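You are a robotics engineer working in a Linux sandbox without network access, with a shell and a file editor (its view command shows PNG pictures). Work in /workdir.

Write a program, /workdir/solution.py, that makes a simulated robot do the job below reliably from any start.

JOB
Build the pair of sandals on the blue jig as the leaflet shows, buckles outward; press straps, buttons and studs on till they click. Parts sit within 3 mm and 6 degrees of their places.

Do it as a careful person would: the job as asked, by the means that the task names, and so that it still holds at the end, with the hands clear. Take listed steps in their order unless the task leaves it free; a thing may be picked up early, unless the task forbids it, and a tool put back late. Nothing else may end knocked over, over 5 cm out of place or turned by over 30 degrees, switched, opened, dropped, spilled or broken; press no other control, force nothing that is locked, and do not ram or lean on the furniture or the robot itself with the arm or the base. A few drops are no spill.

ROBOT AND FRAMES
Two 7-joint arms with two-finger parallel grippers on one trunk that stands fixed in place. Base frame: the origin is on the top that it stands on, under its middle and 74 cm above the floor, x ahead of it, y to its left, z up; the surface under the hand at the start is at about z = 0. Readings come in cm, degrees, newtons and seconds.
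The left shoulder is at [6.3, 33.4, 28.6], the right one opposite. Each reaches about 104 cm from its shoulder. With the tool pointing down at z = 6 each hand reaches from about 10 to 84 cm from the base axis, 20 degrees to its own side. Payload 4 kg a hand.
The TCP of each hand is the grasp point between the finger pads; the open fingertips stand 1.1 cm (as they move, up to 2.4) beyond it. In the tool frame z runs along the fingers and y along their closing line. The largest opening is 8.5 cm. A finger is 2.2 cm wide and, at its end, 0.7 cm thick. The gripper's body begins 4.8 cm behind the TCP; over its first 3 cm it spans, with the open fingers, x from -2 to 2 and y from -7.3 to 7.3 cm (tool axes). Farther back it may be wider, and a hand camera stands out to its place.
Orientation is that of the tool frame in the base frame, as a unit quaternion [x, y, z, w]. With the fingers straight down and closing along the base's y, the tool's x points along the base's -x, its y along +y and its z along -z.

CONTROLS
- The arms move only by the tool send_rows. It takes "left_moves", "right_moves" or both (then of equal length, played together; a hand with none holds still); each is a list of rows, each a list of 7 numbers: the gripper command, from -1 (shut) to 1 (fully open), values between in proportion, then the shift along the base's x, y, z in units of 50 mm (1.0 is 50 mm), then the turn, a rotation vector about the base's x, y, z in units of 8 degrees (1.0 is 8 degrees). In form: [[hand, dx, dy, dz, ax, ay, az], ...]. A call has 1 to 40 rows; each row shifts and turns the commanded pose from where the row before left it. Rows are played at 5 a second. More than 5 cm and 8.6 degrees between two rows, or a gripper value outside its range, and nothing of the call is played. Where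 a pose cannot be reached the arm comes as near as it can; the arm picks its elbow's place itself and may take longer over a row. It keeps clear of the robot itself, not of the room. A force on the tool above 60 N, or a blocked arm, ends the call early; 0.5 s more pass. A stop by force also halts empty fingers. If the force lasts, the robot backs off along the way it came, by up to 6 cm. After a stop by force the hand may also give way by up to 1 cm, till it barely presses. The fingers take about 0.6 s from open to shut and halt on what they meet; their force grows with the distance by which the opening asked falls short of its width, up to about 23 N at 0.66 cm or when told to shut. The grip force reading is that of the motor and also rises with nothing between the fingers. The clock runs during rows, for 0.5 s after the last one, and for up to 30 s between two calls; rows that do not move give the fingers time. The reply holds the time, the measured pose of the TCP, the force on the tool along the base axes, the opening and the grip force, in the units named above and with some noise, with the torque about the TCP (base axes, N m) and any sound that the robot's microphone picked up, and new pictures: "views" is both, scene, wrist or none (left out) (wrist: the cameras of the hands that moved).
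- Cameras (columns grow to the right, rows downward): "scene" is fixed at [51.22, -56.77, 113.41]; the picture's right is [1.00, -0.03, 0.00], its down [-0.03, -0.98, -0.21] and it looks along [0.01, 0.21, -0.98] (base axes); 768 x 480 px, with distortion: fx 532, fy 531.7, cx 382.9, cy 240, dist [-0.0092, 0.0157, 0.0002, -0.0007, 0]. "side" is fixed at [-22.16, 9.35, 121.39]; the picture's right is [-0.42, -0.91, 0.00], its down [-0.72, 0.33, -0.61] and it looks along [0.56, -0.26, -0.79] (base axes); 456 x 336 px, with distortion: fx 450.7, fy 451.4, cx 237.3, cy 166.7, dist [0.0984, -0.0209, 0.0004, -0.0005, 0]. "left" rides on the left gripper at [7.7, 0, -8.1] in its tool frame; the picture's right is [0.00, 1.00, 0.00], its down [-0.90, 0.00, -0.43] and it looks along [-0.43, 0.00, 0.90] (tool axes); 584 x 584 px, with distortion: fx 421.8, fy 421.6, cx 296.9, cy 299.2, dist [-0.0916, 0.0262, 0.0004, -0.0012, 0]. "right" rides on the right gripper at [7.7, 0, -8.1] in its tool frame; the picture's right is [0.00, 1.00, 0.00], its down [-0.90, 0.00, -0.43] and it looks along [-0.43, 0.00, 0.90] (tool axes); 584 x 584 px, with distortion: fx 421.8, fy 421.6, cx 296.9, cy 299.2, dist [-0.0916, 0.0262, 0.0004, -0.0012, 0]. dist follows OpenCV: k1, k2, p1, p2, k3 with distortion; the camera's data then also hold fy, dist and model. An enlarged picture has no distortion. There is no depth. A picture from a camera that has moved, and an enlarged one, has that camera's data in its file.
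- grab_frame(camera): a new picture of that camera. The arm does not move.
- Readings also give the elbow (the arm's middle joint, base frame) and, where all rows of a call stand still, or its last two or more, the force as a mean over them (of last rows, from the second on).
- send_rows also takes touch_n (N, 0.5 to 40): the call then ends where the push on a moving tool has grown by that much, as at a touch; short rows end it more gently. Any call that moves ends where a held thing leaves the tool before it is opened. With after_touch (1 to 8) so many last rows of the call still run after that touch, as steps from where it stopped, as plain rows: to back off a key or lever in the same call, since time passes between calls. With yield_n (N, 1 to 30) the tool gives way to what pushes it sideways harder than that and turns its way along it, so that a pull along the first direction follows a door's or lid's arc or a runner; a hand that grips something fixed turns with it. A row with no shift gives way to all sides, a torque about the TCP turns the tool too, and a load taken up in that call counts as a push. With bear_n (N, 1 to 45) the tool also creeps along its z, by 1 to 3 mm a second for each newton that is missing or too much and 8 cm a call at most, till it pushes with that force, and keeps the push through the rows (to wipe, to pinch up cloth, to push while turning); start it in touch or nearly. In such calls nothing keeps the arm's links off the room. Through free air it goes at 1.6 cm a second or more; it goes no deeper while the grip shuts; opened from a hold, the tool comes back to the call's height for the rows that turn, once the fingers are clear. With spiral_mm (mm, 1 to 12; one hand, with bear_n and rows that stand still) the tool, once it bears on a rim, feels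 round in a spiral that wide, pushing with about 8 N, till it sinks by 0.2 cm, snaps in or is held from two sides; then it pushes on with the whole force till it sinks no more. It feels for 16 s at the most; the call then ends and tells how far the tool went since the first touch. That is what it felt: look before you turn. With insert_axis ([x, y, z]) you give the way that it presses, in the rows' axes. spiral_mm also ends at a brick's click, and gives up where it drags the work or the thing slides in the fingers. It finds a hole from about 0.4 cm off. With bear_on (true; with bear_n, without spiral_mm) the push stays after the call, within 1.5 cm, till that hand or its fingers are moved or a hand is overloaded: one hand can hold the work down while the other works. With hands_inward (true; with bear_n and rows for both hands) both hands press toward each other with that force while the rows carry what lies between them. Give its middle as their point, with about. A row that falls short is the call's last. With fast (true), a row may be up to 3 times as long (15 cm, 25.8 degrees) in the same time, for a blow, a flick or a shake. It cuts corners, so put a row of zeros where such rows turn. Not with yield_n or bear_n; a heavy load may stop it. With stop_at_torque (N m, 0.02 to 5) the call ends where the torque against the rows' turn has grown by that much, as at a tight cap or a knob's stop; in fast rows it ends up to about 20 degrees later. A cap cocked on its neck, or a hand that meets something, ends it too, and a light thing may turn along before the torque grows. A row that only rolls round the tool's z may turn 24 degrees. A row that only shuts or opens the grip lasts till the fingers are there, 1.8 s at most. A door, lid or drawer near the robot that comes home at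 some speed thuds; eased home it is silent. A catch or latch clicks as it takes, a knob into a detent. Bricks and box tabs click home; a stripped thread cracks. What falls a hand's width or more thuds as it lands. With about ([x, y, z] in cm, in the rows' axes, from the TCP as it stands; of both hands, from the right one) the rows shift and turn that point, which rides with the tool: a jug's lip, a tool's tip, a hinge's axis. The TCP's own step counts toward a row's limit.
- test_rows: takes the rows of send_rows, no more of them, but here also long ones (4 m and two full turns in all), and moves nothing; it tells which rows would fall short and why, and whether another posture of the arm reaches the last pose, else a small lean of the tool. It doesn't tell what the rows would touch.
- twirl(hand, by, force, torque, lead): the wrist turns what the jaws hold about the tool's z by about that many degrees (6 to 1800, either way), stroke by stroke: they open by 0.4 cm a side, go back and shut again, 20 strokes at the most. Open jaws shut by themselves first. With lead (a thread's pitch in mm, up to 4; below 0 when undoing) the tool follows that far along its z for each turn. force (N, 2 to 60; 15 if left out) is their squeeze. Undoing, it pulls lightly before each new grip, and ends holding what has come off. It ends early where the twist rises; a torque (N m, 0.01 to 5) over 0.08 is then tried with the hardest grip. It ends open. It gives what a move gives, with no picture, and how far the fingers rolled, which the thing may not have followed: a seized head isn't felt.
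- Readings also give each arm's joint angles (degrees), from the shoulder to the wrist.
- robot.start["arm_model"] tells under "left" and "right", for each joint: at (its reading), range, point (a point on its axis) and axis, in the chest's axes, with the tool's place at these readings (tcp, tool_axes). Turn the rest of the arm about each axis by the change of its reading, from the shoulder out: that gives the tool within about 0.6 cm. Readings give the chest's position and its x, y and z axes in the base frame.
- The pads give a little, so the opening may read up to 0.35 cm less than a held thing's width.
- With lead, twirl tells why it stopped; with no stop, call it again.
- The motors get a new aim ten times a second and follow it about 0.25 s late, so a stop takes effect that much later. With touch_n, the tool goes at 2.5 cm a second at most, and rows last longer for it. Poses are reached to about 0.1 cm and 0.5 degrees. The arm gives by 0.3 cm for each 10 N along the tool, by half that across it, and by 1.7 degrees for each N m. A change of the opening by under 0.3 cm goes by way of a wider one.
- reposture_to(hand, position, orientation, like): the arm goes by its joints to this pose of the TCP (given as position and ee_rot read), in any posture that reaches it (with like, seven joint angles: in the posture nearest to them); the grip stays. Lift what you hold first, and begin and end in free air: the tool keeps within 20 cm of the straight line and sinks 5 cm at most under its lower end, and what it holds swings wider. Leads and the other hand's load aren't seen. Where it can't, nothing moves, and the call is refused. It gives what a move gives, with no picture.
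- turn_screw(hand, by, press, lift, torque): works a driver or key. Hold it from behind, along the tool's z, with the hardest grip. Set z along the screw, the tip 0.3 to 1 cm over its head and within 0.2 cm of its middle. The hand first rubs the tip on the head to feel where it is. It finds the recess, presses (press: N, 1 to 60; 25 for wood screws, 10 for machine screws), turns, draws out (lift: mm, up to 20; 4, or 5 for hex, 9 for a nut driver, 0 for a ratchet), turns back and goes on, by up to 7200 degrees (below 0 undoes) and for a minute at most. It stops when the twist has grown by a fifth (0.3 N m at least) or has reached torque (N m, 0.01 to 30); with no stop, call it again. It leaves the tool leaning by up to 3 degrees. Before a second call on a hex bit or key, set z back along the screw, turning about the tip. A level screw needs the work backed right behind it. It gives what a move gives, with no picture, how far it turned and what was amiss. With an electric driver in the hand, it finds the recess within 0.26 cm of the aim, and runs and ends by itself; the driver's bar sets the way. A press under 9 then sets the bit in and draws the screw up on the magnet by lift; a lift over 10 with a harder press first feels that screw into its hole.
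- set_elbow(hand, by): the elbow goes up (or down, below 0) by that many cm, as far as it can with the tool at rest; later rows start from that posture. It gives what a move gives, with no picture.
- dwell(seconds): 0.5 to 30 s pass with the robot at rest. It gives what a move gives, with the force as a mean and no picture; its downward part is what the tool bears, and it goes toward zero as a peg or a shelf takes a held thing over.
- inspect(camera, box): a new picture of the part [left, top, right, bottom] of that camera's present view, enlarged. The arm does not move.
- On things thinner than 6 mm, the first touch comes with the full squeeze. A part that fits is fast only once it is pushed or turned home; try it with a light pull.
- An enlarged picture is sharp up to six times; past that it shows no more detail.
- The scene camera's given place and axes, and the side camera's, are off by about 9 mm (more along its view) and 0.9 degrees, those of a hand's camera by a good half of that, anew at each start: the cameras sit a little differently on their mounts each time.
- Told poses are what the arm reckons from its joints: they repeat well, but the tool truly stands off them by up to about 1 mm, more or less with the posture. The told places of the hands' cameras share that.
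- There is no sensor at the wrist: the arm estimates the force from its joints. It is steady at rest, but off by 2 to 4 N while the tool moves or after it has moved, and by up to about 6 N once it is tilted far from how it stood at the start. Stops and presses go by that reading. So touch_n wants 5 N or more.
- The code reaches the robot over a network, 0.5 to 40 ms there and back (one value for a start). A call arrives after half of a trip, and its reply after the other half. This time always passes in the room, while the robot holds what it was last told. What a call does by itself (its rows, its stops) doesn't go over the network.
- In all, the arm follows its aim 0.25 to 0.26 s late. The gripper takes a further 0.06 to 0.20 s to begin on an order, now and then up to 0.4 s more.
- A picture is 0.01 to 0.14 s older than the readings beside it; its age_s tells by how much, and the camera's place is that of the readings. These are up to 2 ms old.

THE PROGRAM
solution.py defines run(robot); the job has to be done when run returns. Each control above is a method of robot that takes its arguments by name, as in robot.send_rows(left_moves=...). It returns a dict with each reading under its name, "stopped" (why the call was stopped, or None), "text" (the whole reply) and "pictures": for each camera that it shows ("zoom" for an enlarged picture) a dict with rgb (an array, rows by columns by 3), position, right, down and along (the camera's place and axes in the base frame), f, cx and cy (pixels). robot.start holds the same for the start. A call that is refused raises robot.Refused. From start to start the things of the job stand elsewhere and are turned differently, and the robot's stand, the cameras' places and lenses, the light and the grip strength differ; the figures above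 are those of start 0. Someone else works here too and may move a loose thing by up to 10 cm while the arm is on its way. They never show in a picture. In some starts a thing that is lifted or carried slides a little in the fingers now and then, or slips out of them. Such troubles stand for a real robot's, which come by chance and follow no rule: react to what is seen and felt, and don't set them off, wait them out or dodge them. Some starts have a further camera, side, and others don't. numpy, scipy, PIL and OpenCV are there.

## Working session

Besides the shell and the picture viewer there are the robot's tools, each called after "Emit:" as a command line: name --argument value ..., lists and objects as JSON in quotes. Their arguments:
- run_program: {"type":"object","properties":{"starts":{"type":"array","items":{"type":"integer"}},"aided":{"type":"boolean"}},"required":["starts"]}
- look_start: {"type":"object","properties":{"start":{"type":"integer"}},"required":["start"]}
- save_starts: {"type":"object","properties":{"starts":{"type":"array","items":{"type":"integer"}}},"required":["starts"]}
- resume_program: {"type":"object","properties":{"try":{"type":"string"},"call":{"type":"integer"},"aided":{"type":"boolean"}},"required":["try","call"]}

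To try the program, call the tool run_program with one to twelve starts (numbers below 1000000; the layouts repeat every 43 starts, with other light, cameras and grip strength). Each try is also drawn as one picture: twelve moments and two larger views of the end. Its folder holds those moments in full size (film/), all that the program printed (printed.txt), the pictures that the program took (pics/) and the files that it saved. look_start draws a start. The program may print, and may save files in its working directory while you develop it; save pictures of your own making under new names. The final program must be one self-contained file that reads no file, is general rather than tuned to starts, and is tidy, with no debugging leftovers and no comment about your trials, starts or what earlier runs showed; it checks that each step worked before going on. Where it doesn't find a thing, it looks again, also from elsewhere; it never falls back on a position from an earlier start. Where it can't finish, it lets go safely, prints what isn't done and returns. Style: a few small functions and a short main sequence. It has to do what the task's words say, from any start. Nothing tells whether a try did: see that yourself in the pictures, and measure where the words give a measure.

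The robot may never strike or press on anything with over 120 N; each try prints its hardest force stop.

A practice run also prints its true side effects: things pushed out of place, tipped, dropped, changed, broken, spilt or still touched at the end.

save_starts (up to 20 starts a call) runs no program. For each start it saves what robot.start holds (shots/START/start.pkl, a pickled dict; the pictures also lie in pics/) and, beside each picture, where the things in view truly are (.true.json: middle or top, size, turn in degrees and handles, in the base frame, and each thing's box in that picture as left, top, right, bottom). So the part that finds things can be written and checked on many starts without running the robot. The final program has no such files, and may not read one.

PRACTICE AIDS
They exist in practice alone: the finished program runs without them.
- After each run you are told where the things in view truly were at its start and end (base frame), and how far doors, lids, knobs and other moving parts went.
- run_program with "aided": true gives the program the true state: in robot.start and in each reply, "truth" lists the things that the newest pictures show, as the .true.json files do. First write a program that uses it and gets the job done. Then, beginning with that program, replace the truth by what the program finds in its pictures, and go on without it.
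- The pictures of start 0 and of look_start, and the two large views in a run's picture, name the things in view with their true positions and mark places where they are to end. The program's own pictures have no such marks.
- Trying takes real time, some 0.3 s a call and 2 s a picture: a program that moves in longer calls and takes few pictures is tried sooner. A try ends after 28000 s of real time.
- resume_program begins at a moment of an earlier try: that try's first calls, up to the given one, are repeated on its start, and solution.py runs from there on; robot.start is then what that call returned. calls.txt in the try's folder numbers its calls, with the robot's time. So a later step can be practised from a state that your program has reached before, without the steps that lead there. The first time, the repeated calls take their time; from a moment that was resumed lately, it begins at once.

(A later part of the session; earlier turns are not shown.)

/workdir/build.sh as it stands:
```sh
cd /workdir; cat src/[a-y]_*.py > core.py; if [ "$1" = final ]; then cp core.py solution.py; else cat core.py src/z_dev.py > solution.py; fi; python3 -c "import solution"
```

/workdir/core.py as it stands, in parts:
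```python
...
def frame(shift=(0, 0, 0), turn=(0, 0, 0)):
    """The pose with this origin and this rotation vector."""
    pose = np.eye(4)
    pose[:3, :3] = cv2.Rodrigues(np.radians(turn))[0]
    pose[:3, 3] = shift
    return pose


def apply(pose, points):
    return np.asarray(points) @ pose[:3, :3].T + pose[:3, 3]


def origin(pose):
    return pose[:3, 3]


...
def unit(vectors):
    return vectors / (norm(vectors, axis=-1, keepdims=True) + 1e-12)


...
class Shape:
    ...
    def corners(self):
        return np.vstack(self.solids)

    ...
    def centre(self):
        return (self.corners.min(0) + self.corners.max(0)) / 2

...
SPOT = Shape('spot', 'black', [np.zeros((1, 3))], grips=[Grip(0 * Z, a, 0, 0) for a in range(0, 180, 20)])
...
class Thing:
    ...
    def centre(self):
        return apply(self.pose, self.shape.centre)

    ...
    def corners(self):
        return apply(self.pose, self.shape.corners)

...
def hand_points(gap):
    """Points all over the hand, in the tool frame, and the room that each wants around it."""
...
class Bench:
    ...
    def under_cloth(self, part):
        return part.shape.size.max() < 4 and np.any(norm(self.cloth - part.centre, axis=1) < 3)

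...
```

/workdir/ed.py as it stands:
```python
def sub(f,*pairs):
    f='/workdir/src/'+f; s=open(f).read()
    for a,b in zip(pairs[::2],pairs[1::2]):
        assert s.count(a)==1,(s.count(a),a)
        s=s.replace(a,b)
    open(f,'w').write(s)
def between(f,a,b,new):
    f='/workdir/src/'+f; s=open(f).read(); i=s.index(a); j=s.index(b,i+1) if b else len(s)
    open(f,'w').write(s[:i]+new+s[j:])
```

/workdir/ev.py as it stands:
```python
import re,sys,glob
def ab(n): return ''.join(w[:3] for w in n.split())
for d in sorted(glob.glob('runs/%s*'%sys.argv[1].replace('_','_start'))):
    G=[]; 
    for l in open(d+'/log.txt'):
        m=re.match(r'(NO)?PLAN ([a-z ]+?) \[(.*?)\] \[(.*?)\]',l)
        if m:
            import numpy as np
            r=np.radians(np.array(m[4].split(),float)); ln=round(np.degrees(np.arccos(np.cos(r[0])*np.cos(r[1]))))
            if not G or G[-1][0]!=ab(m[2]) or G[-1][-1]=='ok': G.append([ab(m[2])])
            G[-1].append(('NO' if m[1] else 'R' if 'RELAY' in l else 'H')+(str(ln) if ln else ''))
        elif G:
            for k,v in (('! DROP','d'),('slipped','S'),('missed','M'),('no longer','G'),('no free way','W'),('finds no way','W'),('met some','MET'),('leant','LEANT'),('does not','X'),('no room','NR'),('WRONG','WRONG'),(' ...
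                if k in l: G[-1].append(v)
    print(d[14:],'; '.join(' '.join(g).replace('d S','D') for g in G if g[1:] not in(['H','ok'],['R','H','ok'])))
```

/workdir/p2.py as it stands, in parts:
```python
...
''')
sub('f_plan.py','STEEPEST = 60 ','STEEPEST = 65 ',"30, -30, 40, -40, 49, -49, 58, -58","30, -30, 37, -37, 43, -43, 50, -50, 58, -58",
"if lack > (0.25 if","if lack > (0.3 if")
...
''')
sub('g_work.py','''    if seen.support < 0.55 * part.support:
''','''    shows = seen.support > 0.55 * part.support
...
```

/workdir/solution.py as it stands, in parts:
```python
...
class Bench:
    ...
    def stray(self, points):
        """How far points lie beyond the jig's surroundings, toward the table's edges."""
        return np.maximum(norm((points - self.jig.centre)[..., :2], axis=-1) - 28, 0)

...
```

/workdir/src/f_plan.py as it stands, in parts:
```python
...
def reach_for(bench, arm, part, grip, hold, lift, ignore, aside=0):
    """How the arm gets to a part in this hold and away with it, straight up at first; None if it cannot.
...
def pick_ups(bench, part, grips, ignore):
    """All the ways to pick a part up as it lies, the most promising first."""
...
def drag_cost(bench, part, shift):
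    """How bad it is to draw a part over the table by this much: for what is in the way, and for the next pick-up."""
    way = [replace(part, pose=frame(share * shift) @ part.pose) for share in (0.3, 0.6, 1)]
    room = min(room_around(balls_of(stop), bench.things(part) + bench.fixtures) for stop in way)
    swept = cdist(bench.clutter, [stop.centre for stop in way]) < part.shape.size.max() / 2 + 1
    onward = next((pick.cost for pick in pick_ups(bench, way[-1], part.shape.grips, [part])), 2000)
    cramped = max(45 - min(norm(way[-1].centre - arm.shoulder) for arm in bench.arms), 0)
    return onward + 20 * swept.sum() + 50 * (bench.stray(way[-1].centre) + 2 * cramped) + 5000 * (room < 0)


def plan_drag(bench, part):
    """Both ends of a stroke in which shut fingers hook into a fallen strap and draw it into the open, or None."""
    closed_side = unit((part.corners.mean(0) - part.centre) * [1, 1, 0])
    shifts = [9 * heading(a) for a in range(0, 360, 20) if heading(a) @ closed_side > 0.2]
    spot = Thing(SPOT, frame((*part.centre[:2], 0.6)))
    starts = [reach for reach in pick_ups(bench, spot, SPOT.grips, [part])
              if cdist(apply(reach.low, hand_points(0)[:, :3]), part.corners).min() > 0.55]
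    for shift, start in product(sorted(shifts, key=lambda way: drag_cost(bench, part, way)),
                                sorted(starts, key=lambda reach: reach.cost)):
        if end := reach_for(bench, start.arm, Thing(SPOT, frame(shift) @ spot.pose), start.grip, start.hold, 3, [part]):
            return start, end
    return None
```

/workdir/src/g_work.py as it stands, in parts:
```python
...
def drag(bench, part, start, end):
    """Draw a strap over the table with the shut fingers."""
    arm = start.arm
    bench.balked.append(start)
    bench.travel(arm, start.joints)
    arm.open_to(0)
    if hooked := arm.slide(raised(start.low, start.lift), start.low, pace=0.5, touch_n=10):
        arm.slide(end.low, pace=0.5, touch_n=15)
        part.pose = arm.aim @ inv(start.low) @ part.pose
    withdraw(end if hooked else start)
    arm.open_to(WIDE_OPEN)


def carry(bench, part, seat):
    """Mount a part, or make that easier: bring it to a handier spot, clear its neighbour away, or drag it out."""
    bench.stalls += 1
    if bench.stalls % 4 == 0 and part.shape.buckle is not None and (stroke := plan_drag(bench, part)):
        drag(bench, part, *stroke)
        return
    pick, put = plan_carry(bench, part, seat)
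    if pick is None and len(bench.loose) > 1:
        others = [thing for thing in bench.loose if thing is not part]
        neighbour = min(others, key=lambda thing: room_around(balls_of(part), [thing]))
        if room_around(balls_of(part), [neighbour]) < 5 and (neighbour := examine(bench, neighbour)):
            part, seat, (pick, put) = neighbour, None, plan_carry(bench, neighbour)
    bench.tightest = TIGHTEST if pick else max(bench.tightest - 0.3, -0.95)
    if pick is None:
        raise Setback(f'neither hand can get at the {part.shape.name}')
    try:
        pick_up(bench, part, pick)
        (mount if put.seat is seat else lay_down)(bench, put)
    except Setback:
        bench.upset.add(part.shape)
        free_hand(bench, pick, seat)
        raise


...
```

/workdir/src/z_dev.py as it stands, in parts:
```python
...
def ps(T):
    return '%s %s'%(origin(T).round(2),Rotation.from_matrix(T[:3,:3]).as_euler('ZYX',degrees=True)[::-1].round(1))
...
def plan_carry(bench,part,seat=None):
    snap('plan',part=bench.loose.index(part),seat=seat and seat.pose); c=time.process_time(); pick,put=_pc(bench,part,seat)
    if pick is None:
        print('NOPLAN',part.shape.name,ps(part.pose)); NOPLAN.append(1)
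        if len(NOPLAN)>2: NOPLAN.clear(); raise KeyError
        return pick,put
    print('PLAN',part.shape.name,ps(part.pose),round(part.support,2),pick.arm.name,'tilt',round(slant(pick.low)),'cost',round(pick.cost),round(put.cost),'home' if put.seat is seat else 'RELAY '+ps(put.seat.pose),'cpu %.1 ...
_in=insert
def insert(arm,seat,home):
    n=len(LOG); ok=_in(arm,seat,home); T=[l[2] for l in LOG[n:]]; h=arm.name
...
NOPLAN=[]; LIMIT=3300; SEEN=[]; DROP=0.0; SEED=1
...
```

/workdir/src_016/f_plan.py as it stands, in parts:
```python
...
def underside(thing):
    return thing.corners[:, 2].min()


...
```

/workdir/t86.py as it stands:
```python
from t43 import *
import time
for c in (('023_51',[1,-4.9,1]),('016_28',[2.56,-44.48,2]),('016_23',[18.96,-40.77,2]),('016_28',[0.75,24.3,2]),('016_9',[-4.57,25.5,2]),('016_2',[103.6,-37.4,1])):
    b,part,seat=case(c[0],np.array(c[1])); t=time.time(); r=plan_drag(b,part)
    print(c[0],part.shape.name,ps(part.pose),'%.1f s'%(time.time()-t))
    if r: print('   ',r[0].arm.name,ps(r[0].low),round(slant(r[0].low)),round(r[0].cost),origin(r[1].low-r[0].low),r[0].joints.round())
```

```bash
cd /workdir && python3 - <<'E'
from ed import *
between('f_plan.py','def plan_drag',None,'''def plan_drag(bench, part):
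    """Both ends of a stroke in which shut fingers, in a strap's loop or behind a part, bring it into the open."""
    ways = sorted(map(heading, range(0, 360, 30)), key=lambda way: drag_cost(bench, part, 7 * way))
    for way in ways[:6] if underside(part) < 0.5 and not bench.under_cloth(part) else ():
        hooks = part.shape.buckle is not None and way @ unit(part.corners.mean(0) - part.centre) > 0.2
        for back in [0] * int(hooks) + [((part.centre - part.corners) @ way).max() + 2]:
            first, last = (Thing(SPOT, frame(np.r_[part.centre[:2], 0.4] + (run - back) * way)) for run in (0, 9))
            for start in sorted(pick_ups(bench, first, SPOT.grips, [part]), key=lambda reach: reach.cost):
                clear = cdist(apply(start.low, hand_points(0)[:, :3]), part.corners).min() > 0.55
                if clear and (end := reach_for(bench, start.arm, last, start.grip, start.hold, 3, [part])):
                    return start, end
    return None


''')
sub('g_work.py',"bench.stalls % 4 == 0 and part.shape.buckle is not None and (stroke","bench.stalls % 4 == 0 and (stroke","Draw a strap over","Draw a part over","""    if hooked := arm""","""    if landed := arm""","end if hooked","end if landed","part.pose = arm.aim @ inv(start.low) @ part.pose","part.pose = frame(0.8 * origin(arm.aim - start.low)) @ part.pose")
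sub('z_dev.py',"_in=insert\n","""_dr=drag
def drag(bench,part,a,b): print('! DRAG',part.shape.name,a.arm.name,ps(a.low),origin(b.low-a.low)); _dr(bench,part,a,b)
_in=insert
""","len(NOPLAN)>2","len(NOPLAN)>6")
E
sh build.sh; python3 t86.py; grep -n "DROP\|PRESS" ev.py | head -5
```

```text
023_51 left middle strap [ 0.98 -4.92  0.94] [88.7 10.4 39.9] 4.0 s
    left [ 3.11 -7.46  3.15] [180.  20. -50.] 20 371 [9. 0. 0.] [-83.  39.   0.  89. -12.  70. -28.]
016_28 right toe strap [  2.56 -44.48   0.  ] [ 0.  -0.  87.5] 41.0 s
016_23 right heel strap [ 18.96 -40.77   3.45] [  99.6  -55.4 -103. ] 8.7 s
    right [ 16.7  -36.11   3.15] [180.  30. -10.] 30 400 [ 0. -9.  0.] [-12.  22.   0. 128.  -1.  59.  -1.]
016_28 left heel strap [ 0.75 24.3   3.46] [89.8  0.1 78.1] 11.0 s
    right [ 8.54 25.51  2.9 ] [180. -50. 110.] 50 441 [-7.79 -4.5   0.  ] [ 62.  34.   0. 133. -57. -42.  14.]
016_9 left heel strap [-4.57 25.48  2.5 ] [ 75.9 -50.2  15.7] 7.8 s
    right [ 1.51 24.42  2.9 ] [180. -50. 130.] 50 311 [-7.79 -4.5   0.  ] [  62.   37.    0.  123.   93.   46. -153.]
016_2 right toe strap [103.6  -37.38   0.8 ] [ 91.2  -7.5 -38.3] 3.3 s
13:            for k,v in (('! DROP','d'),('slipped','S'),('missed','M'),('no longer','G'),('no free way','W'),('finds no way','W'),('met some','MET'),('leant','LEANT'),('does not','X'),('no room','NR'),('WRONG','WRONG'),('Not done','FAIL'),('PRESS AG','PA'),('Traceback','TIME'),(' MISS #','m'),(' OK #','ok')):
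```

```bash
cd /workdir && python3 - <<'E'
from ed import *
sub('f_plan.py',"50 * (bench.stray(way[-1].centre) + 2 * cramped)","100 * (bench.stray(way[-1].centre) + cramped)")
E
sed -i "s/(('! DROP','d'),/(('! DROP','d'),('! DRAG','DRAG'),('passed its limit','FORCE'),/" ev.py; sh build.sh; (timeout 250 python3 mc.py 0 4 | tail -5 | cut -c1-200 & timeout 250 python3 mc.py 4 8 | tail -5 | cut -c1-200; wait); tail -3 solution.py | cut -c1-100
```

```text
6 49s righeestr neither,FAIL [  7. -46.]
        if type(robot).__name__!='Replay':
            sys.stdout=out; print(''.join([l for l in open('log.txt') if l.startswith(('Not','Trace'
        print('END sim %.0f real %.0f cpu %.0f pics %d'%(rec.t,time.time()-T0,time.process_time(),NP
```

```bash
cd /workdir && cat mc.py | cut -c1-220 | head -60
```

```text
from sim import *
from types import SimpleNamespace as NS
import cProfile
B={s:bench_of(s) for s in range(30)}
sh=np.array([[6,33],[6,-33]])
STR=[*HEEL_STRAPS,*ARCHES]
def setq(a,q):
    T=a.skeleton(q)[0]; a.reply=dict(a.reply); a.reply.update({a.name+'_joint angles':q*a.signs,a.name+'_position':origin(T),a.name+'_ee_rot':Rotation.from_matrix(T[:3,:3]).as_quat()}); a.aim=T
Arm.swing=Arm.glide=lambda a,q,h=1: setq(a,q) or True
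Arm.slide=lambda a,*g,**k: True
Arm.picture=lambda a,p,w: NS(arm=a,tool=a.tool,pose=a.tool@a.mount)
def free(b,t,gap=1.0):
    P=balls_of(t); P[:,2]=.5
    return (room_around(P,b.things(t))>gap and room_around(P,b.fixtures[:1])>1.5 and room_around(P,b.fixtures[4:])>3 and cdist(P[:,:2],sh).min()>6.5 and 9<cdist([t.centre[:2]],sh).min()<89
       and apply(inv(b.jig.pose),t.centre)[1]>-30)
def make(k):
    rng=np.random.default_rng(k); b=bench_of(k%30)
    st=[t for t in b.loose if t.shape in STR]
    if k>=30:
      for t,i in zip(st,rng.permutation(6)):
        c=t.centre*[1,1,0]; t.shape=STR[i]; t.pose=frame(c,rng.uniform(0,360)*Z)@frame(-t.shape.centre*[1,1,0])
    for shp in dict.fromkeys(PARTS):
        for _ in range((2 if shp in(CUSHION,LARGE_FLOWER,SMALL_FLOWER) else 1)-sum(t.shape is shp for t in b.loose)):
            while True:
                t=Thing(shp,b.jig.pose@frame((rng.uniform(5,39),rng.uniform(-28,24),0),rng.uniform(0,360)*Z),1)
                if free(b,t,2): b.loose.append(t); break
    for t in b.loose:
        if t.shape.period<=60: t.pose=t.pose@frame(turn=rng.uniform(0,60)*Z)
    if k>=60:
      for t in rng.choice(b.loose,6,replace=False):
        old=t.pose
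        for _ in range(50):
            t.pose=frame(rng.uniform(3,10)*heading(rng.uniform(0,360))-old[2,3]*Z)@old@frame(turn=rng.uniform(-15,15)*Z)
            if free(b,t,.7): break
        else: t.pose=old
    return b
def play(k,stop=None):
    b=make(k); out=[]; t0=time.process_time()
    try:
        fx=b.fixtures; b.fixtures=fx[:4]; survey_views(b); b.fixtures=fx
        for a in b.arms: b.choose_berth(a)
        for a in b.arms: jig_views(b,a)
    except Setback as e: out.append('KNOW '+str(e)); b.fixtures=fx
    for seats in zip(seats_of(b.jig,0),seats_of(b.jig,1)):
        for seat in seats:
            part=min([t for t in b.loose if t.shape is seat.shape],key=lambda t:norm(t.centre-origin(seat.pose))); nm=part.shape.name; t1=time.process_time(); ev=[]; put=None
            if nm==stop: return b,part,seat
            for hop in range(4):
                try:
                    v=close_view(b,part); close_view(b,part,v)
                    pick,put=S._pc(b,part,seat)
                    if pick is None: raise Setback('neither')
                    a=pick.arm
                    try: b.travel(a,pick.joints)
                    except Setback: b.balked.append(pick); raise
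                    a.reply[a.name+'_finger_gap']=pick.grip.width; a.load=Thing(part.shape,inv(pick.hold)); b.loose.remove(part)
                    try: b.travel(a,put.joints)
                    finally: a.load=None; b.loose.append(part); a.reply[a.name+'_finger_gap']=8.5
                    if put.seat is not seat or pick.cost+put.cost>650: ev.append('%s%s t%d c%d+%d'%('' if put.seat is seat else 'R:',a.name[0],slant(pick.low)+.5,pick.cost,put.cost))
                    if put.seat is seat: break
```

Emit:
run_program --starts '[44,55,56,57,60,64,65,67,72,86,88,90]' --aided true

```text
start 44: the program ran to its end; ended at 1068 s after 615 calls; force stops 0; side effects: none; picture: runs/027_start44/film.png
truly, at the start (base frame, cm): left sandal sole middle [38.2, -14.0, 1.2], turned -42.0 degrees; left footbed middle [31.1, -4.2, 2.0], turned -66.0 degrees; heel cushion middle [67.4, -12.3, 0.6], turned 165.0 degrees; large flower middle [39.4, 7.7, 2.0], turned -45.0 degrees; small flower middle [35.1, 11.9, 2.0], turned -45.0 degrees; right sandal sole middle [47.1, -50.0, 1.2], turned 50.0 degrees; right footbed middle [77.1, -51.5, 2.0], turned -50.0 degrees; heel cushion middle [68.7, -22.5, 0.6], turned -75.0 degrees; large flower middle [89.0, -40.4, 2.0], turned -7.0 degrees; small flower middle [95.0, -41.1, 2.0], turned -7.0 degrees; left toe strap middle [20.8, -35.6, 3.1], turned -2.0 degrees; left middle strap middle [15.7, -10.7, 3.4], turned 82.0 degrees; left heel strap middle [34.7, -37.8, 2.6], turned 100.0 degrees; flower button middle [55.6, -0.7, 0.6], turned -140.0 degrees; strap stud middle [50.0, 3.1, 0.6], turned -64.0 degrees; right toe strap middle [76.8, -26.3, 3.1], turned 96.0 degrees
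truly, at the end (base frame, cm): left sandal sole middle [49.4, -23.2, 2.2], turned -44.0 degrees; left footbed middle [49.3, -23.2, 3.0], turned -44.0 degrees; heel cushion middle [45.3, -27.4, 2.7], turned 151.0 degrees; large flower middle [52.3, -20.1, 6.4], turned -105.0 degrees; small flower middle [52.3, -20.2, 6.9], turned -44.0 degrees; right sandal sole middle [58.2, -31.9, 2.2], turned -45.0 degrees; right footbed middle [58.2, -31.9, 3.0], turned -46.0 degrees; heel cushion middle [54.0, -36.1, 2.7], turned -114.0 degrees; large flower middle [61.1, -28.9, 6.4], turned -45.0 degrees; small flower middle [61.1, -28.9, 6.9], turned -45.0 degrees; left toe strap middle [52.2, -20.2, 4.7], turned -45.0 degrees; left middle strap middle [48.8, -23.5, 5.0], turned -44.0 degrees; left heel strap middle [44.8, -27.6, 4.2], turned -44.0 degrees; flower button middle [52.2, -20.2, 7.8], turned 171.0 degrees; strap stud middle [48.9, -23.6, 8.3], turned -110.0 degrees; right toe strap middle [61.2, -29.0, 4.7], turned -45.0 degrees
Both sandals are built.
END sim 1068 real 1591 cpu 89 pics 176

start 55: the program ran to its end; ended at 1612 s after 839 calls; force stops 0; side effects: none; picture: runs/027_start55/film.png
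truly, at the start (base frame, cm): left sandal sole middle [23.4, -34.1, 1.2], turned 161.0 degrees; left footbed middle [30.0, -1.8, 2.0], turned -49.0 degrees; heel cushion middle [50.6, -2.4, 0.6], turned 12.0 degrees; large flower middle [26.6, 12.3, 2.0], turned -10.0 degrees; small flower middle [20.7, 13.3, 2.0], turned -10.0 degrees; right sandal sole middle [57.3, -36.7, 1.2], turned -44.0 degrees; right footbed middle [66.0, -41.4, 2.0], turned -48.0 degrees; heel cushion middle [89.0, -22.8, 0.6], turned 55.0 degrees; large flower middle [76.3, -32.6, 2.0], turned -48.0 degrees; small flower middle [80.3, -37.1, 2.0], turned -48.0 degrees; left toe strap middle [36.8, 21.0, 3.1], turned 90.0 degrees; left middle strap middle [47.8, 2.9, 3.4], turned -168.0 degrees; left heel strap middle [14.8, 2.8, 2.6], turned -34.0 degrees; flower button middle [39.0, 14.2, 0.6], turned -80.0 degrees; strap stud middle [38.0, -8.1, 0.6], turned 9.0 degrees; right toe strap middle [56.6, -52.1, 3.1], turned -18.0 degrees
truly, at the end (base frame, cm): left sandal sole middle [42.3, -16.0, 2.2], turned -45.0 degrees; left footbed middle [42.3, -16.0, 3.0], turned -45.0 degrees; heel cushion middle [38.2, -20.2, 2.7], turned -2.0 degrees; large flower middle [45.2, -13.1, 6.4], turned -45.0 degrees; small flower middle [45.3, -13.1, 6.9], turned -106.0 degrees; right sandal sole middle [51.1, -24.8, 2.2], turned -45.0 degrees; right footbed middle [51.1, -24.8, 3.0], turned -45.0 degrees; heel cushion middle [46.9, -28.9, 2.7], turned 102.0 degrees; large flower middle [53.9, -21.8, 6.4], turned 16.0 degrees; small flower middle [54.0, -21.8, 6.9], turned -45.0 degrees; left toe strap middle [45.1, -13.0, 4.7], turned -45.0 degrees; left middle strap middle [41.7, -16.4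, 5.0], turned -45.0 degrees; left heel strap middle [37.8, -20.4, 4.2], turned -44.0 degrees; flower button middle [45.2, -13.1, 7.8], turned -104.0 degrees; strap stud middle [41.8, -16.5, 8.3], turned -40.0 degrees; right toe strap middle [54.1, -21.9, 4.7], turned -45.0 degrees
Setback: neither hand can get at the small flower.
Setback: neither hand can get at the small flower.
Setback: neither hand can get at the small flower.
Both sandals are built.
END sim 1612 real 2458 cpu 215 pics 227

start 56: the program ran to its end; ended at 1313 s after 718 calls; force stops 0; side effects: none; picture: runs/027_start56/film.png
truly, at the start (base frame, cm): left sandal sole middle [24.2, -28.3, 1.2], turned -20.0 degrees; left footbed middle [28.2, -0.8, 2.0], turned -37.0 degrees; heel cushion middle [16.2, -13.0, 0.6], turned -151.0 degrees; large flower middle [46.9, 4.4, 2.0], turned -25.0 degrees; small flower middle [41.5, 7.0, 2.0], turned -25.0 degrees; right sandal sole middle [48.8, -41.1, 1.2], turned 131.0 degrees; right footbed middle [63.1, -42.7, 2.0], turned -50.0 degrees; heel cushion middle [51.3, -3.0, 0.6], turned -64.0 degrees; large flower middle [73.7, -31.4, 2.0], turned -23.0 degrees; small flower middle [79.2, -33.8, 2.0], turned -23.0 degrees; left toe strap middle [39.7, -6.9, 3.1], turned 58.0 degrees; left middle strap middle [7.2, -6.1, 3.4], turned 18.0 degrees; left heel strap middle [24.6, 24.4, 2.6], turned -65.0 degrees; flower button middle [60.7, -10.0, 0.6], turned -134.0 degrees; strap stud middle [34.3, -11.2, 0.6], turned -107.0 degrees; right toe strap middle [69.0, -53.8, 3.1], turned 17.0 degrees
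truly, at the end (base frame, cm): left sandal sole middle [42.4, -16.1, 2.2], turned -45.0 degrees; left footbed middle [42.4, -16.0, 3.0], turned -45.0 degrees; heel cushion middle [38.3, -20.2, 2.7], turned -144.0 degrees; large flower middle [45.4, -13.2, 6.4], turned -45.0 degrees; small flower middle [45.4, -13.1, 6.9], turned -46.0 degrees; right sandal sole middle [51.1, -24.8, 2.2], turned -45.0 degrees; right footbed middle [51.2, -24.8, 3.0], turned -45.0 degrees; heel cushion middle [47.0, -28.9, 2.7], turned -177.0 degrees; large flower middle [54.0, -21.8, 6.4], turned 15.0 degrees; small flower middle [54.1, -21.8, 6.9], turned 15.0 degrees; left toe strap middle [45.2, -13.1, 4.7], turned -45.0 degrees; left middle strap middle [41.8, -16.4, 5.0], turned -44.0 degrees; left heel strap middle [37.9, -20.5, 4.2], turned -45.0 degrees; flower button middle [45.3, -13.1, 7.8], turned 177.0 degrees; strap stud middle [41.9, -16.5, 8.3], turned -152.0 degrees; right toe strap middle [54.1, -22.0, 4.7], turned -45.0 degrees
Setback: the heel cushion is no longer where it was.
Both sandals are built.
END sim 1314 real 2039 cpu 143 pics 195

start 57: the program ran to its end; ended at 1576 s after 829 calls; force stops 0; side effects: none; picture: runs/027_start57/film.png
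truly, at the start (base frame, cm): left sandal sole middle [26.9, 16.9, 1.2], turned 87.0 degrees; left footbed middle [33.7, 26.6, 2.0], turned -88.0 degrees; heel cushion middle [17.2, 2.3, 0.6], turned -27.0 degrees; large flower middle [37.4, 34.4, 2.0], turned -110.0 degrees; small flower middle [39.4, 40.1, 2.0], turned -110.0 degrees; right sandal sole middle [33.0, -21.3, 1.2], turned -94.0 degrees; right footbed middle [34.3, -31.1, 2.0], turned -92.0 degrees; heel cushion middle [31.2, -40.1, 0.6], turned 13.0 degrees; large flower middle [46.8, -34.9, 2.0], turned -92.0 degrees; small flower middle [46.6, -40.9, 2.0], turned -92.0 degrees; left toe strap middle [49.2, 25.2, 3.1], turned -179.0 degrees; left middle strap middle [49.4, 15.9, 3.4], turned -27.0 degrees; left heel strap middle [29.0, 38.9, 2.6], turned -7.0 degrees; flower button middle [4.2, 15.7, 0.6], turned 73.0 degrees; strap stud middle [52.3, -7.8, 0.6], turned -62.0 degrees; right middle strap middle [53.0, -23.0, 3.4], turned 1.0 degrees
truly, at the end (base frame, cm): left sandal sole middle [33.6, 3.7, 2.2], turned -90.0 degrees; left footbed middle [33.7, 3.8, 3.0], turned -90.0 degrees; heel cushion middle [27.8, 3.7, 2.7], turned -23.0 degrees; large flower middle [37.7, 3.7, 6.4], turned 150.0 degrees; small flower middle [37.7, 3.7, 6.9], turned -150.0 degrees; right sandal sole middle [33.6, -8.6, 2.2], turned -90.0 degrees; right footbed middle [33.7, -8.6, 3.0], turned -90.0 degrees; heel cushion middle [27.8, -8.6, 2.7], turned 12.0 degrees; large flower middle [37.7, -8.6, 6.4], turned -30.0 degrees; small flower middle [37.6, -8.6, 6.9], turned -30.0 degrees; left toe strap middle [37.8, 3.8, 4.7], turned -90.0 degrees; left middle strap middle [33.0, 3.9, 5.0], turned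 -90.0 degrees; left heel strap middle [27.3, 3.8, 4.2], turned -90.0 degrees; flower button middle [37.8, 3.7, 7.8], turned 106.0 degrees; strap stud middle [33.0, 3.7, 8.3], turned 2.0 degrees; right toe strap middle [37.7, -8.8, 4.7], turned -90.0 degrees
Setback: the left arm has no free way.
Setback: the left arm has no free way.
Setback: the right arm has no free way.
Both sandals are built.
END sim 1576 real 2343 cpu 180 pics 208

start 60: the program ran to its end; ended at 882 s after 496 calls; force stops 0; side effects: none; picture: runs/027_start60/film.png
truly, at the start (base frame, cm): left sandal sole middle [21.7, -17.5, 1.2], turned -9.0 degrees; left footbed middle [20.6, -0.1, 2.0], turned -44.0 degrees; heel cushion middle [40.0, -2.6, 0.6], turned -23.0 degrees; large flower middle [43.6, 4.3, 2.0], turned -48.0 degrees; small flower middle [39.6, 8.8, 2.0], turned -48.0 degrees; right sandal sole middle [60.9, -34.4, 1.2], turned -46.0 degrees; right footbed middle [66.6, -41.9, 2.0], turned -41.0 degrees; heel cushion middle [71.0, -47.7, 0.6], turned -124.0 degrees; large flower middle [72.3, -25.6, 2.0], turned -45.0 degrees; small flower middle [76.6, -29.9, 2.0], turned -45.0 degrees; left toe strap middle [36.5, 22.2, 3.1], turned 114.0 degrees; left middle strap middle [31.5, 13.4, 3.4], turned 54.0 degrees; left heel strap middle [17.7, 8.8, 2.6], turned -130.0 degrees; flower button middle [52.5, -2.4, 0.6], turned 83.0 degrees; strap stud middle [32.1, -4.6, 0.6], turned -163.0 degrees; right toe strap middle [51.7, -58.7, 3.1], turned -108.0 degrees
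truly, at the end (base frame, cm): left sandal sole middle [42.4, -16.0, 2.2], turned -45.0 degrees; left footbed middle [42.5, -16.0, 3.0], turned -45.0 degrees; heel cushion middle [38.3, -20.2, 2.7], turned -37.0 degrees; large flower middle [45.4, -13.1, 6.4], turned -45.0 degrees; small flower middle [45.4, -13.1, 6.9], turned -45.0 degrees; right sandal sole middle [51.2, -24.9, 2.2], turned -45.0 degrees; right footbed middle [51.1, -25.0, 3.0], turned -45.0 degrees; heel cushion middle [47.0, -29.1, 2.7], turned -138.0 degrees; large flower middle [54.0, -22.0, 6.4], turned -45.0 degrees; small flower middle [54.1, -21.9, 6.9], turned -45.0 degrees; left toe strap middle [45.3, -13.0, 4.7], turned -45.0 degrees; left middle strap middle [41.8, -16.4, 5.0], turned -45.0 degrees; left heel strap middle [37.9, -20.4, 4.2], turned -45.0 degrees; flower button middle [52.5, -2.4, 0.6], turned 83.0 degrees; strap stud middle [32.1, -4.6, 0.6], turned -163.0 degrees; right toe strap middle [54.2, -22.1, 4.7], turned -45.0 degrees
Traceback (most recent call last):
END sim 882 real 1344 cpu 80 pics 148

start 64: the program ran to its end; ended at 1135 s after 607 calls; force stops 0; side effects: none; picture: runs/027_start64/film.png
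truly, at the start (base frame, cm): left sandal sole middle [15.6, -17.6, 1.2], turned -63.0 degrees; left footbed middle [32.0, -3.0, 2.0], turned -81.0 degrees; heel cushion middle [39.6, 11.8, 0.6], turned -4.0 degrees; large flower middle [48.7, -4.8, 2.0], turned -97.0 degrees; small flower middle [49.5, 1.2, 2.0], turned -97.0 degrees; right sandal sole middle [32.1, -52.2, 1.2], turned -85.0 degrees; right footbed middle [27.9, -65.8, 2.0], turned -76.0 degrees; heel cushion middle [34.2, -73.6, 0.6], turned -94.0 degrees; large flower middle [51.8, -63.3, 2.0], turned -91.0 degrees; small flower middle [51.7, -69.3, 2.0], turned -91.0 degrees; left toe strap middle [12.1, -2.8, 3.1], turned 5.0 degrees; left middle strap middle [33.9, 9.5, 3.4], turned 51.0 degrees; left heel strap middle [12.8, 10.0, 2.6], turned 151.0 degrees; flower button middle [57.3, -3.5, 0.6], turned -34.0 degrees; strap stud middle [44.5, -12.1, 0.6], turned -149.0 degrees; right toe strap middle [47.7, -50.3, 3.1], turned 178.0 degrees
truly, at the end (base frame, cm): left sandal sole middle [33.4, -26.3, 2.2], turned -90.0 degrees; left footbed middle [33.5, -26.3, 3.0], turned -91.0 degrees; heel cushion middle [27.6, -26.3, 2.7], turned 30.0 degrees; large flower middle [37.6, -26.3, 6.4], turned -149.0 degrees; small flower middle [37.5, -26.3, 6.9], turned -150.0 degrees; right sandal sole middle [33.6, -38.6, 2.2], turned -91.0 degrees; right footbed middle [33.7, -38.6, 3.0], turned -91.0 degrees; heel cushion middle [27.8, -38.5, 2.7], turned -171.0 degrees; large flower middle [37.8, -38.6, 6.4], turned -91.0 degrees; small flower middle [37.8, -38.6, 6.9], turned -91.0 degrees; left toe strap middle [37.6, -26.2, 4.7], turned -90.0 degrees; left middle strap middle [32.8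, -26.1, 5.0], turned -90.0 degrees; left heel strap middle [27.1, -26.2, 4.2], turned -89.0 degrees; flower button middle [37.6, -26.3, 7.8], turned -117.0 degrees; strap stud middle [32.8, -26.3, 8.3], turned 154.0 degrees; right toe strap middle [37.8, -38.8, 4.7], turned -91.0 degrees
Both sandals are built.
END sim 1135 real 1669 cpu 87 pics 171

start 65: the program ran to its end; ended at 1232 s after 653 calls; force stops 0; side effects: none; picture: runs/027_start65/film.png
truly, at the start (base frame, cm): left sandal sole middle [17.5, 4.9, 1.2], turned -95.0 degrees; left footbed middle [22.9, 15.8, 2.0], turned -89.0 degrees; heel cushion middle [54.4, 29.5, 0.6], turned -147.0 degrees; large flower middle [48.4, 20.1, 2.0], turned -90.0 degrees; small flower middle [48.4, 26.1, 2.0], turned -90.0 degrees; right sandal sole middle [29.6, -33.2, 1.2], turned -91.0 degrees; right footbed middle [23.4, -43.0, 2.0], turned -82.0 degrees; heel cushion middle [26.4, -52.8, 0.6], turned -171.0 degrees; large flower middle [45.6, -38.1, 2.0], turned -100.0 degrees; small flower middle [44.6, -44.0, 2.0], turned -100.0 degrees; left toe strap middle [27.4, 26.8, 3.1], turned 103.0 degrees; left middle strap middle [57.4, 12.6, 3.4], turned 110.0 degrees; left heel strap middle [37.3, 9.8, 2.6], turned -140.0 degrees; flower button middle [43.4, -28.9, 0.6], turned 107.0 degrees; strap stud middle [49.9, -2.3, 0.6], turned -18.0 degrees; right toe strap middle [55.3, -47.5, 3.1], turned -29.0 degrees
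truly, at the end (base frame, cm): left sandal sole middle [33.5, -6.3, 2.2], turned -89.0 degrees; left footbed middle [33.5, -6.3, 3.0], turned -89.0 degrees; heel cushion middle [27.7, -6.4, 2.7], turned 124.0 degrees; large flower middle [37.7, -6.3, 6.4], turned -149.0 degrees; small flower middle [37.7, -6.3, 6.9], turned -149.0 degrees; right sandal sole middle [33.7, -18.6, 2.2], turned -91.0 degrees; right footbed middle [33.7, -18.7, 3.0], turned -91.0 degrees; heel cushion middle [27.8, -18.5, 2.7], turned 161.0 degrees; large flower middle [37.8, -18.7, 6.4], turned -32.0 degrees; small flower middle [37.8, -18.7, 6.9], turned -92.0 degrees; left toe strap middle [37.7, -6.1, 4.7], turned -89.0 degrees; left middle strap middle [32.9, -6.1, 5.0], turned -89.0 degrees; left heel strap middle [27.2, -6.3, 4.2], turned -89.0 degrees; flower button middle [37.7, -6.3, 7.8], turned 179.0 degrees; strap stud middle [32.9, -6.3, 8.3], turned 50.0 degrees; right toe strap middle [37.8, -18.8, 4.7], turned -92.0 degrees
Both sandals are built.
END sim 1232 real 1798 cpu 106 pics 173

start 67: the program ran to its end; ended at 1128 s after 634 calls; force stops 0; side effects: none; picture: runs/027_start67/film.png
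truly, at the start (base frame, cm): left sandal sole middle [29.1, -12.4, 1.2], turned 126.0 degrees; left footbed middle [24.6, -1.9, 2.0], turned -45.0 degrees; heel cushion middle [25.7, 13.8, 0.6], turned 168.0 degrees; large flower middle [37.1, 5.2, 2.0], turned -60.0 degrees; small flower middle [34.1, 10.4, 2.0], turned -60.0 degrees; right sandal sole middle [58.5, -35.9, 1.2], turned -47.0 degrees; right footbed middle [67.4, -43.1, 2.0], turned -27.0 degrees; heel cushion middle [55.3, -49.7, 0.6], turned 173.0 degrees; large flower middle [78.4, -33.1, 2.0], turned -47.0 degrees; small flower middle [82.5, -37.5, 2.0], turned -47.0 degrees; left toe strap middle [44.1, -3.3, 3.1], turned 173.0 degrees; left middle strap middle [49.4, 25.4, 3.4], turned 7.0 degrees; left heel strap middle [7.8, -7.9, 2.6], turned 168.0 degrees; flower button middle [42.9, 10.5, 0.6], turned 168.0 degrees; strap stud middle [15.5, 3.3, 0.6], turned -83.0 degrees; right toe strap middle [92.7, -35.1, 3.1], turned 19.0 degrees
truly, at the end (base frame, cm): left sandal sole middle [42.4, -16.1, 2.2], turned -45.0 degrees; left footbed middle [42.4, -16.1, 3.0], turned -45.0 degrees; heel cushion middle [38.3, -20.3, 2.7], turned 125.0 degrees; large flower middle [45.3, -13.2, 6.4], turned -104.0 degrees; small flower middle [45.3, -13.2, 6.9], turned -104.0 degrees; right sandal sole middle [51.1, -24.9, 2.2], turned -45.0 degrees; right footbed middle [51.1, -24.9, 3.0], turned -46.0 degrees; heel cushion middle [46.9, -29.0, 2.7], turned -168.0 degrees; large flower middle [54.1, -21.9, 6.4], turned -165.0 degrees; small flower middle [54.0, -22.0, 6.9], turned 15.0 degrees; left toe strap middle [45.2, -13.1, 4.7], turned -45.0 degrees; left middle strap middle [41.8,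 -16.5, 5.0], turned -45.0 degrees; left heel strap middle [37.8, -20.5, 4.2], turned -45.0 degrees; flower button middle [45.3, -13.2, 7.8], turned 126.0 degrees; strap stud middle [41.9, -16.6, 8.3], turned -135.0 degrees; right toe strap middle [54.1, -22.1, 4.7], turned -45.0 degrees
Both sandals are built.
END sim 1128 real 1704 cpu 92 pics 177

start 72: the program ran to its end; ended at 1202 s after 648 calls; force stops 0; side effects: none; picture: runs/027_start72/film.png
truly, at the start (base frame, cm): left sandal sole middle [17.8, -14.3, 1.2], turned -84.0 degrees; left footbed middle [24.9, -3.7, 2.0], turned -87.0 degrees; heel cushion middle [7.4, -0.4, 0.6], turned -152.0 degrees; large flower middle [47.0, -0.2, 2.0], turned -97.0 degrees; small flower middle [47.7, 5.8, 2.0], turned -97.0 degrees; right sandal sole middle [23.0, -51.5, 1.2], turned -92.0 degrees; right footbed middle [26.1, -61.2, 2.0], turned -90.0 degrees; heel cushion middle [46.3, -26.2, 0.6], turned -47.0 degrees; large flower middle [45.9, -58.5, 2.0], turned -105.0 degrees; small flower middle [44.4, -64.3, 2.0], turned -105.0 degrees; left toe strap middle [40.4, 13.7, 3.1], turned -21.0 degrees; left middle strap middle [32.6, -11.5, 3.4], turned -164.0 degrees; left heel strap middle [26.0, 6.8, 2.6], turned 86.0 degrees; flower button middle [3.1, -15.4, 0.6], turned 7.0 degrees; strap stud middle [50.3, -7.8, 0.6], turned 101.0 degrees; right toe strap middle [28.8, -71.8, 3.1], turned -122.0 degrees
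truly, at the end (base frame, cm): left sandal sole middle [28.7, -26.2, 2.2], turned -90.0 degrees; left footbed middle [28.7, -26.2, 3.0], turned -90.0 degrees; heel cushion middle [22.9, -26.2, 2.7], turned -126.0 degrees; large flower middle [32.9, -26.3, 6.4], turned -90.0 degrees; small flower middle [32.9, -26.2, 6.9], turned -90.0 degrees; right sandal sole middle [28.6, -38.6, 2.2], turned -91.0 degrees; right footbed middle [28.7, -38.7, 3.0], turned -91.0 degrees; heel cushion middle [22.8, -38.6, 2.7], turned -46.0 degrees; large flower middle [32.7, -38.7, 6.4], turned -91.0 degrees; small flower middle [32.8, -38.7, 6.9], turned -90.0 degrees; left toe strap middle [32.9, -26.1, 4.7], turned -90.0 degrees; left middle strap middle [28.1, -26.1, 5.0], turned -90.0 degrees; left heel strap middle [22.4, -26.1, 4.2], turned -90.0 degrees; flower button middle [32.9, -26.2, 7.8], turned 32.0 degrees; strap stud middle [28.1, -26.2, 8.3], turned 47.0 degrees; right toe strap middle [32.8, -38.8, 4.7], turned -91.0 degrees
Setback: the left heel strap is no longer where it was.
Both sandals are built.
END sim 1202 real 1817 cpu 134 pics 175

start 86: the program ran to its end; ended at 1144 s after 640 calls; force stops 0; side effects: none; picture: runs/027_start86/film.png
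truly, at the start (base frame, cm): left sandal sole middle [41.5, -47.1, 1.2], turned 93.0 degrees; left footbed middle [23.8, -14.3, 2.0], turned -54.0 degrees; heel cushion middle [34.6, -26.9, 0.6], turned -97.0 degrees; large flower middle [36.6, 3.8, 2.0], turned -80.0 degrees; small flower middle [35.5, 9.7, 2.0], turned -80.0 degrees; right sandal sole middle [65.5, -42.3, 1.2], turned -49.0 degrees; right footbed middle [74.5, -47.0, 2.0], turned -42.0 degrees; heel cushion middle [68.6, -64.7, 0.6], turned -92.0 degrees; large flower middle [89.8, -37.2, 2.0], turned -7.0 degrees; small flower middle [95.7, -37.9, 2.0], turned -7.0 degrees; left toe strap middle [55.4, -5.5, 3.1], turned -25.0 degrees; left middle strap middle [38.5, -12.6, 3.4], turned -146.0 degrees; left heel strap middle [29.7, -31.1, 2.6], turned 54.0 degrees; flower button middle [49.2, 11.6, 0.6], turned -67.0 degrees; strap stud middle [73.8, -20.3, 0.6], turned 17.0 degrees; right toe strap middle [55.7, -58.7, 3.1], turned -50.0 degrees
truly, at the end (base frame, cm): left sandal sole middle [49.5, -23.1, 2.2], turned -45.0 degrees; left footbed middle [49.5, -23.0, 3.0], turned -45.0 degrees; heel cushion middle [45.4, -27.2, 2.7], turned -86.0 degrees; large flower middle [52.5, -20.2, 6.4], turned -106.0 degrees; small flower middle [52.5, -20.2, 6.9], turned -166.0 degrees; right sandal sole middle [58.1, -31.9, 2.2], turned -45.0 degrees; right footbed middle [58.1, -31.9, 3.0], turned -45.0 degrees; heel cushion middle [54.0, -36.1, 2.7], turned -24.0 degrees; large flower middle [61.0, -29.0, 6.4], turned -45.0 degrees; small flower middle [61.0, -29.0, 6.9], turned -46.0 degrees; left toe strap middle [52.3, -20.1, 4.7], turned -45.0 degrees; left middle strap middle [48.9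, -23.4, 5.0], turned -45.0 degrees; left heel strap middle [44.9, -27.5, 4.2], turned -45.0 degrees; flower button middle [52.4, -20.2, 7.8], turned -112.0 degrees; strap stud middle [49.0, -23.5, 8.3], turned -36.0 degrees; right toe strap middle [61.1, -29.1, 4.7], turned -45.0 degrees
Both sandals are built.
END sim 1144 real 1738 cpu 104 pics 177

start 88: the program ran to its end; ended at 1169 s after 653 calls; force stops 0; side effects: none; picture: runs/027_start88/film.png
truly, at the start (base frame, cm): left sandal sole middle [26.9, -31.4, 1.2], turned -165.0 degrees; left footbed middle [30.9, -7.1, 2.0], turned -58.0 degrees; heel cushion middle [30.2, 3.4, 0.6], turned -53.0 degrees; large flower middle [37.0, 6.3, 2.0], turned -51.0 degrees; small flower middle [33.2, 11.0, 2.0], turned -51.0 degrees; right sandal sole middle [65.6, -42.9, 1.2], turned -47.0 degrees; right footbed middle [73.4, -49.6, 2.0], turned -47.0 degrees; heel cushion middle [49.4, -45.5, 0.6], turned -36.0 degrees; large flower middle [85.9, -43.8, 2.0], turned -23.0 degrees; small flower middle [91.4, -46.2, 2.0], turned -23.0 degrees; left toe strap middle [51.0, 4.0, 3.1], turned -127.0 degrees; left middle strap middle [45.4, -8.0, 3.4], turned 42.0 degrees; left heel strap middle [38.6, -16.7, 2.6], turned -179.0 degrees; flower button middle [20.5, 6.3, 0.6], turned 87.0 degrees; strap stud middle [57.0, -0.9, 0.6], turned -161.0 degrees; right toe strap middle [95.5, -37.0, 3.1], turned 145.0 degrees
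truly, at the end (base frame, cm): left sandal sole middle [49.5, -23.1, 2.2], turned -45.0 degrees; left footbed middle [49.4, -23.0, 3.0], turned -45.0 degrees; heel cushion middle [45.3, -27.2, 2.7], turned -102.0 degrees; large flower middle [52.4, -20.1, 6.4], turned -105.0 degrees; small flower middle [52.4, -20.1, 6.9], turned -105.0 degrees; right sandal sole middle [58.2, -31.9, 2.2], turned -45.0 degrees; right footbed middle [58.2, -31.9, 3.0], turned -45.0 degrees; heel cushion middle [54.1, -36.0, 2.7], turned -19.0 degrees; large flower middle [61.1, -28.9, 6.4], turned 15.0 degrees; small flower middle [61.1, -28.9, 6.9], turned 15.0 degrees; left toe strap middle [52.3, -20.1, 4.7], turned -45.0 degrees; left middle strap middle [48.9, -23.4, 5.0], turned -46.0 degrees; left heel strap middle [44.9, -27.4, 4.2], turned -45.0 degrees; flower button middle [52.4, -20.2, 7.8], turned 38.0 degrees; strap stud middle [49.0, -23.5, 8.3], turned 151.0 degrees; right toe strap middle [61.2, -29.0, 4.7], turned -45.0 degrees
Both sandals are built.
END sim 1169 real 1815 cpu 120 pics 189

start 90: the program ran to its end; ended at 1071 s after 595 calls; force stops 0; side effects: none; picture: runs/027_start90/film.png
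truly, at the start (base frame, cm): left sandal sole middle [30.9, -2.7, 1.2], turned 131.0 degrees; left footbed middle [17.6, -1.9, 2.0], turned -45.0 degrees; heel cushion middle [45.0, -4.4, 0.6], turned -142.0 degrees; large flower middle [32.2, 12.0, 2.0], turned -73.0 degrees; small flower middle [30.5, 17.7, 2.0], turned -73.0 degrees; right sandal sole middle [48.2, -37.4, 1.2], turned 137.0 degrees; right footbed middle [56.5, -42.3, 2.0], turned -44.0 degrees; heel cushion middle [37.8, -48.1, 0.6], turned -114.0 degrees; large flower middle [66.4, -30.9, 2.0], turned -32.0 degrees; small flower middle [71.5, -34.1, 2.0], turned -32.0 degrees; left toe strap middle [18.0, 23.5, 3.1], turned 66.0 degrees; left middle strap middle [18.0, -15.4, 3.4], turned -44.0 degrees; left heel strap middle [21.4, 11.9, 2.6], turned 120.0 degrees; flower button middle [45.5, 0.8, 0.6], turned 13.0 degrees; strap stud middle [8.7, 4.2, 0.6], turned -9.0 degrees; right toe strap middle [63.8, -47.2, 3.1], turned -35.0 degrees
truly, at the end (base frame, cm): left sandal sole middle [35.3, -16.1, 2.2], turned -45.0 degrees; left footbed middle [35.3, -16.1, 3.0], turned -45.0 degrees; heel cushion middle [31.1, -20.3, 2.7], turned -122.0 degrees; large flower middle [38.3, -13.1, 6.4], turned -105.0 degrees; small flower middle [38.2, -13.2, 6.9], turned -44.0 degrees; right sandal sole middle [44.1, -24.8, 2.2], turned -45.0 degrees; right footbed middle [44.2, -24.8, 3.0], turned -45.0 degrees; heel cushion middle [40.0, -29.0, 2.7], turned -108.0 degrees; large flower middle [47.1, -21.8, 6.4], turned 15.0 degrees; small flower middle [47.0, -21.9, 6.9], turned 15.0 degrees; left toe strap middle [38.1, -13.1, 4.7], turned -45.0 degrees; left middle strap middle [34.7,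 -16.4, 5.0], turned -45.0 degrees; left heel strap middle [30.8, -20.5, 4.2], turned -44.0 degrees; flower button middle [38.2, -13.2, 7.8], turned -25.0 degrees; strap stud middle [34.8, -16.5, 8.3], turned 4.0 degrees; right toe strap middle [47.1, -22.0, 4.7], turned -45.0 degrees
Setback: the heel cushion is no longer where it was.
Both sandals are built.
END sim 1071 real 1626 cpu 100 pics 171
```

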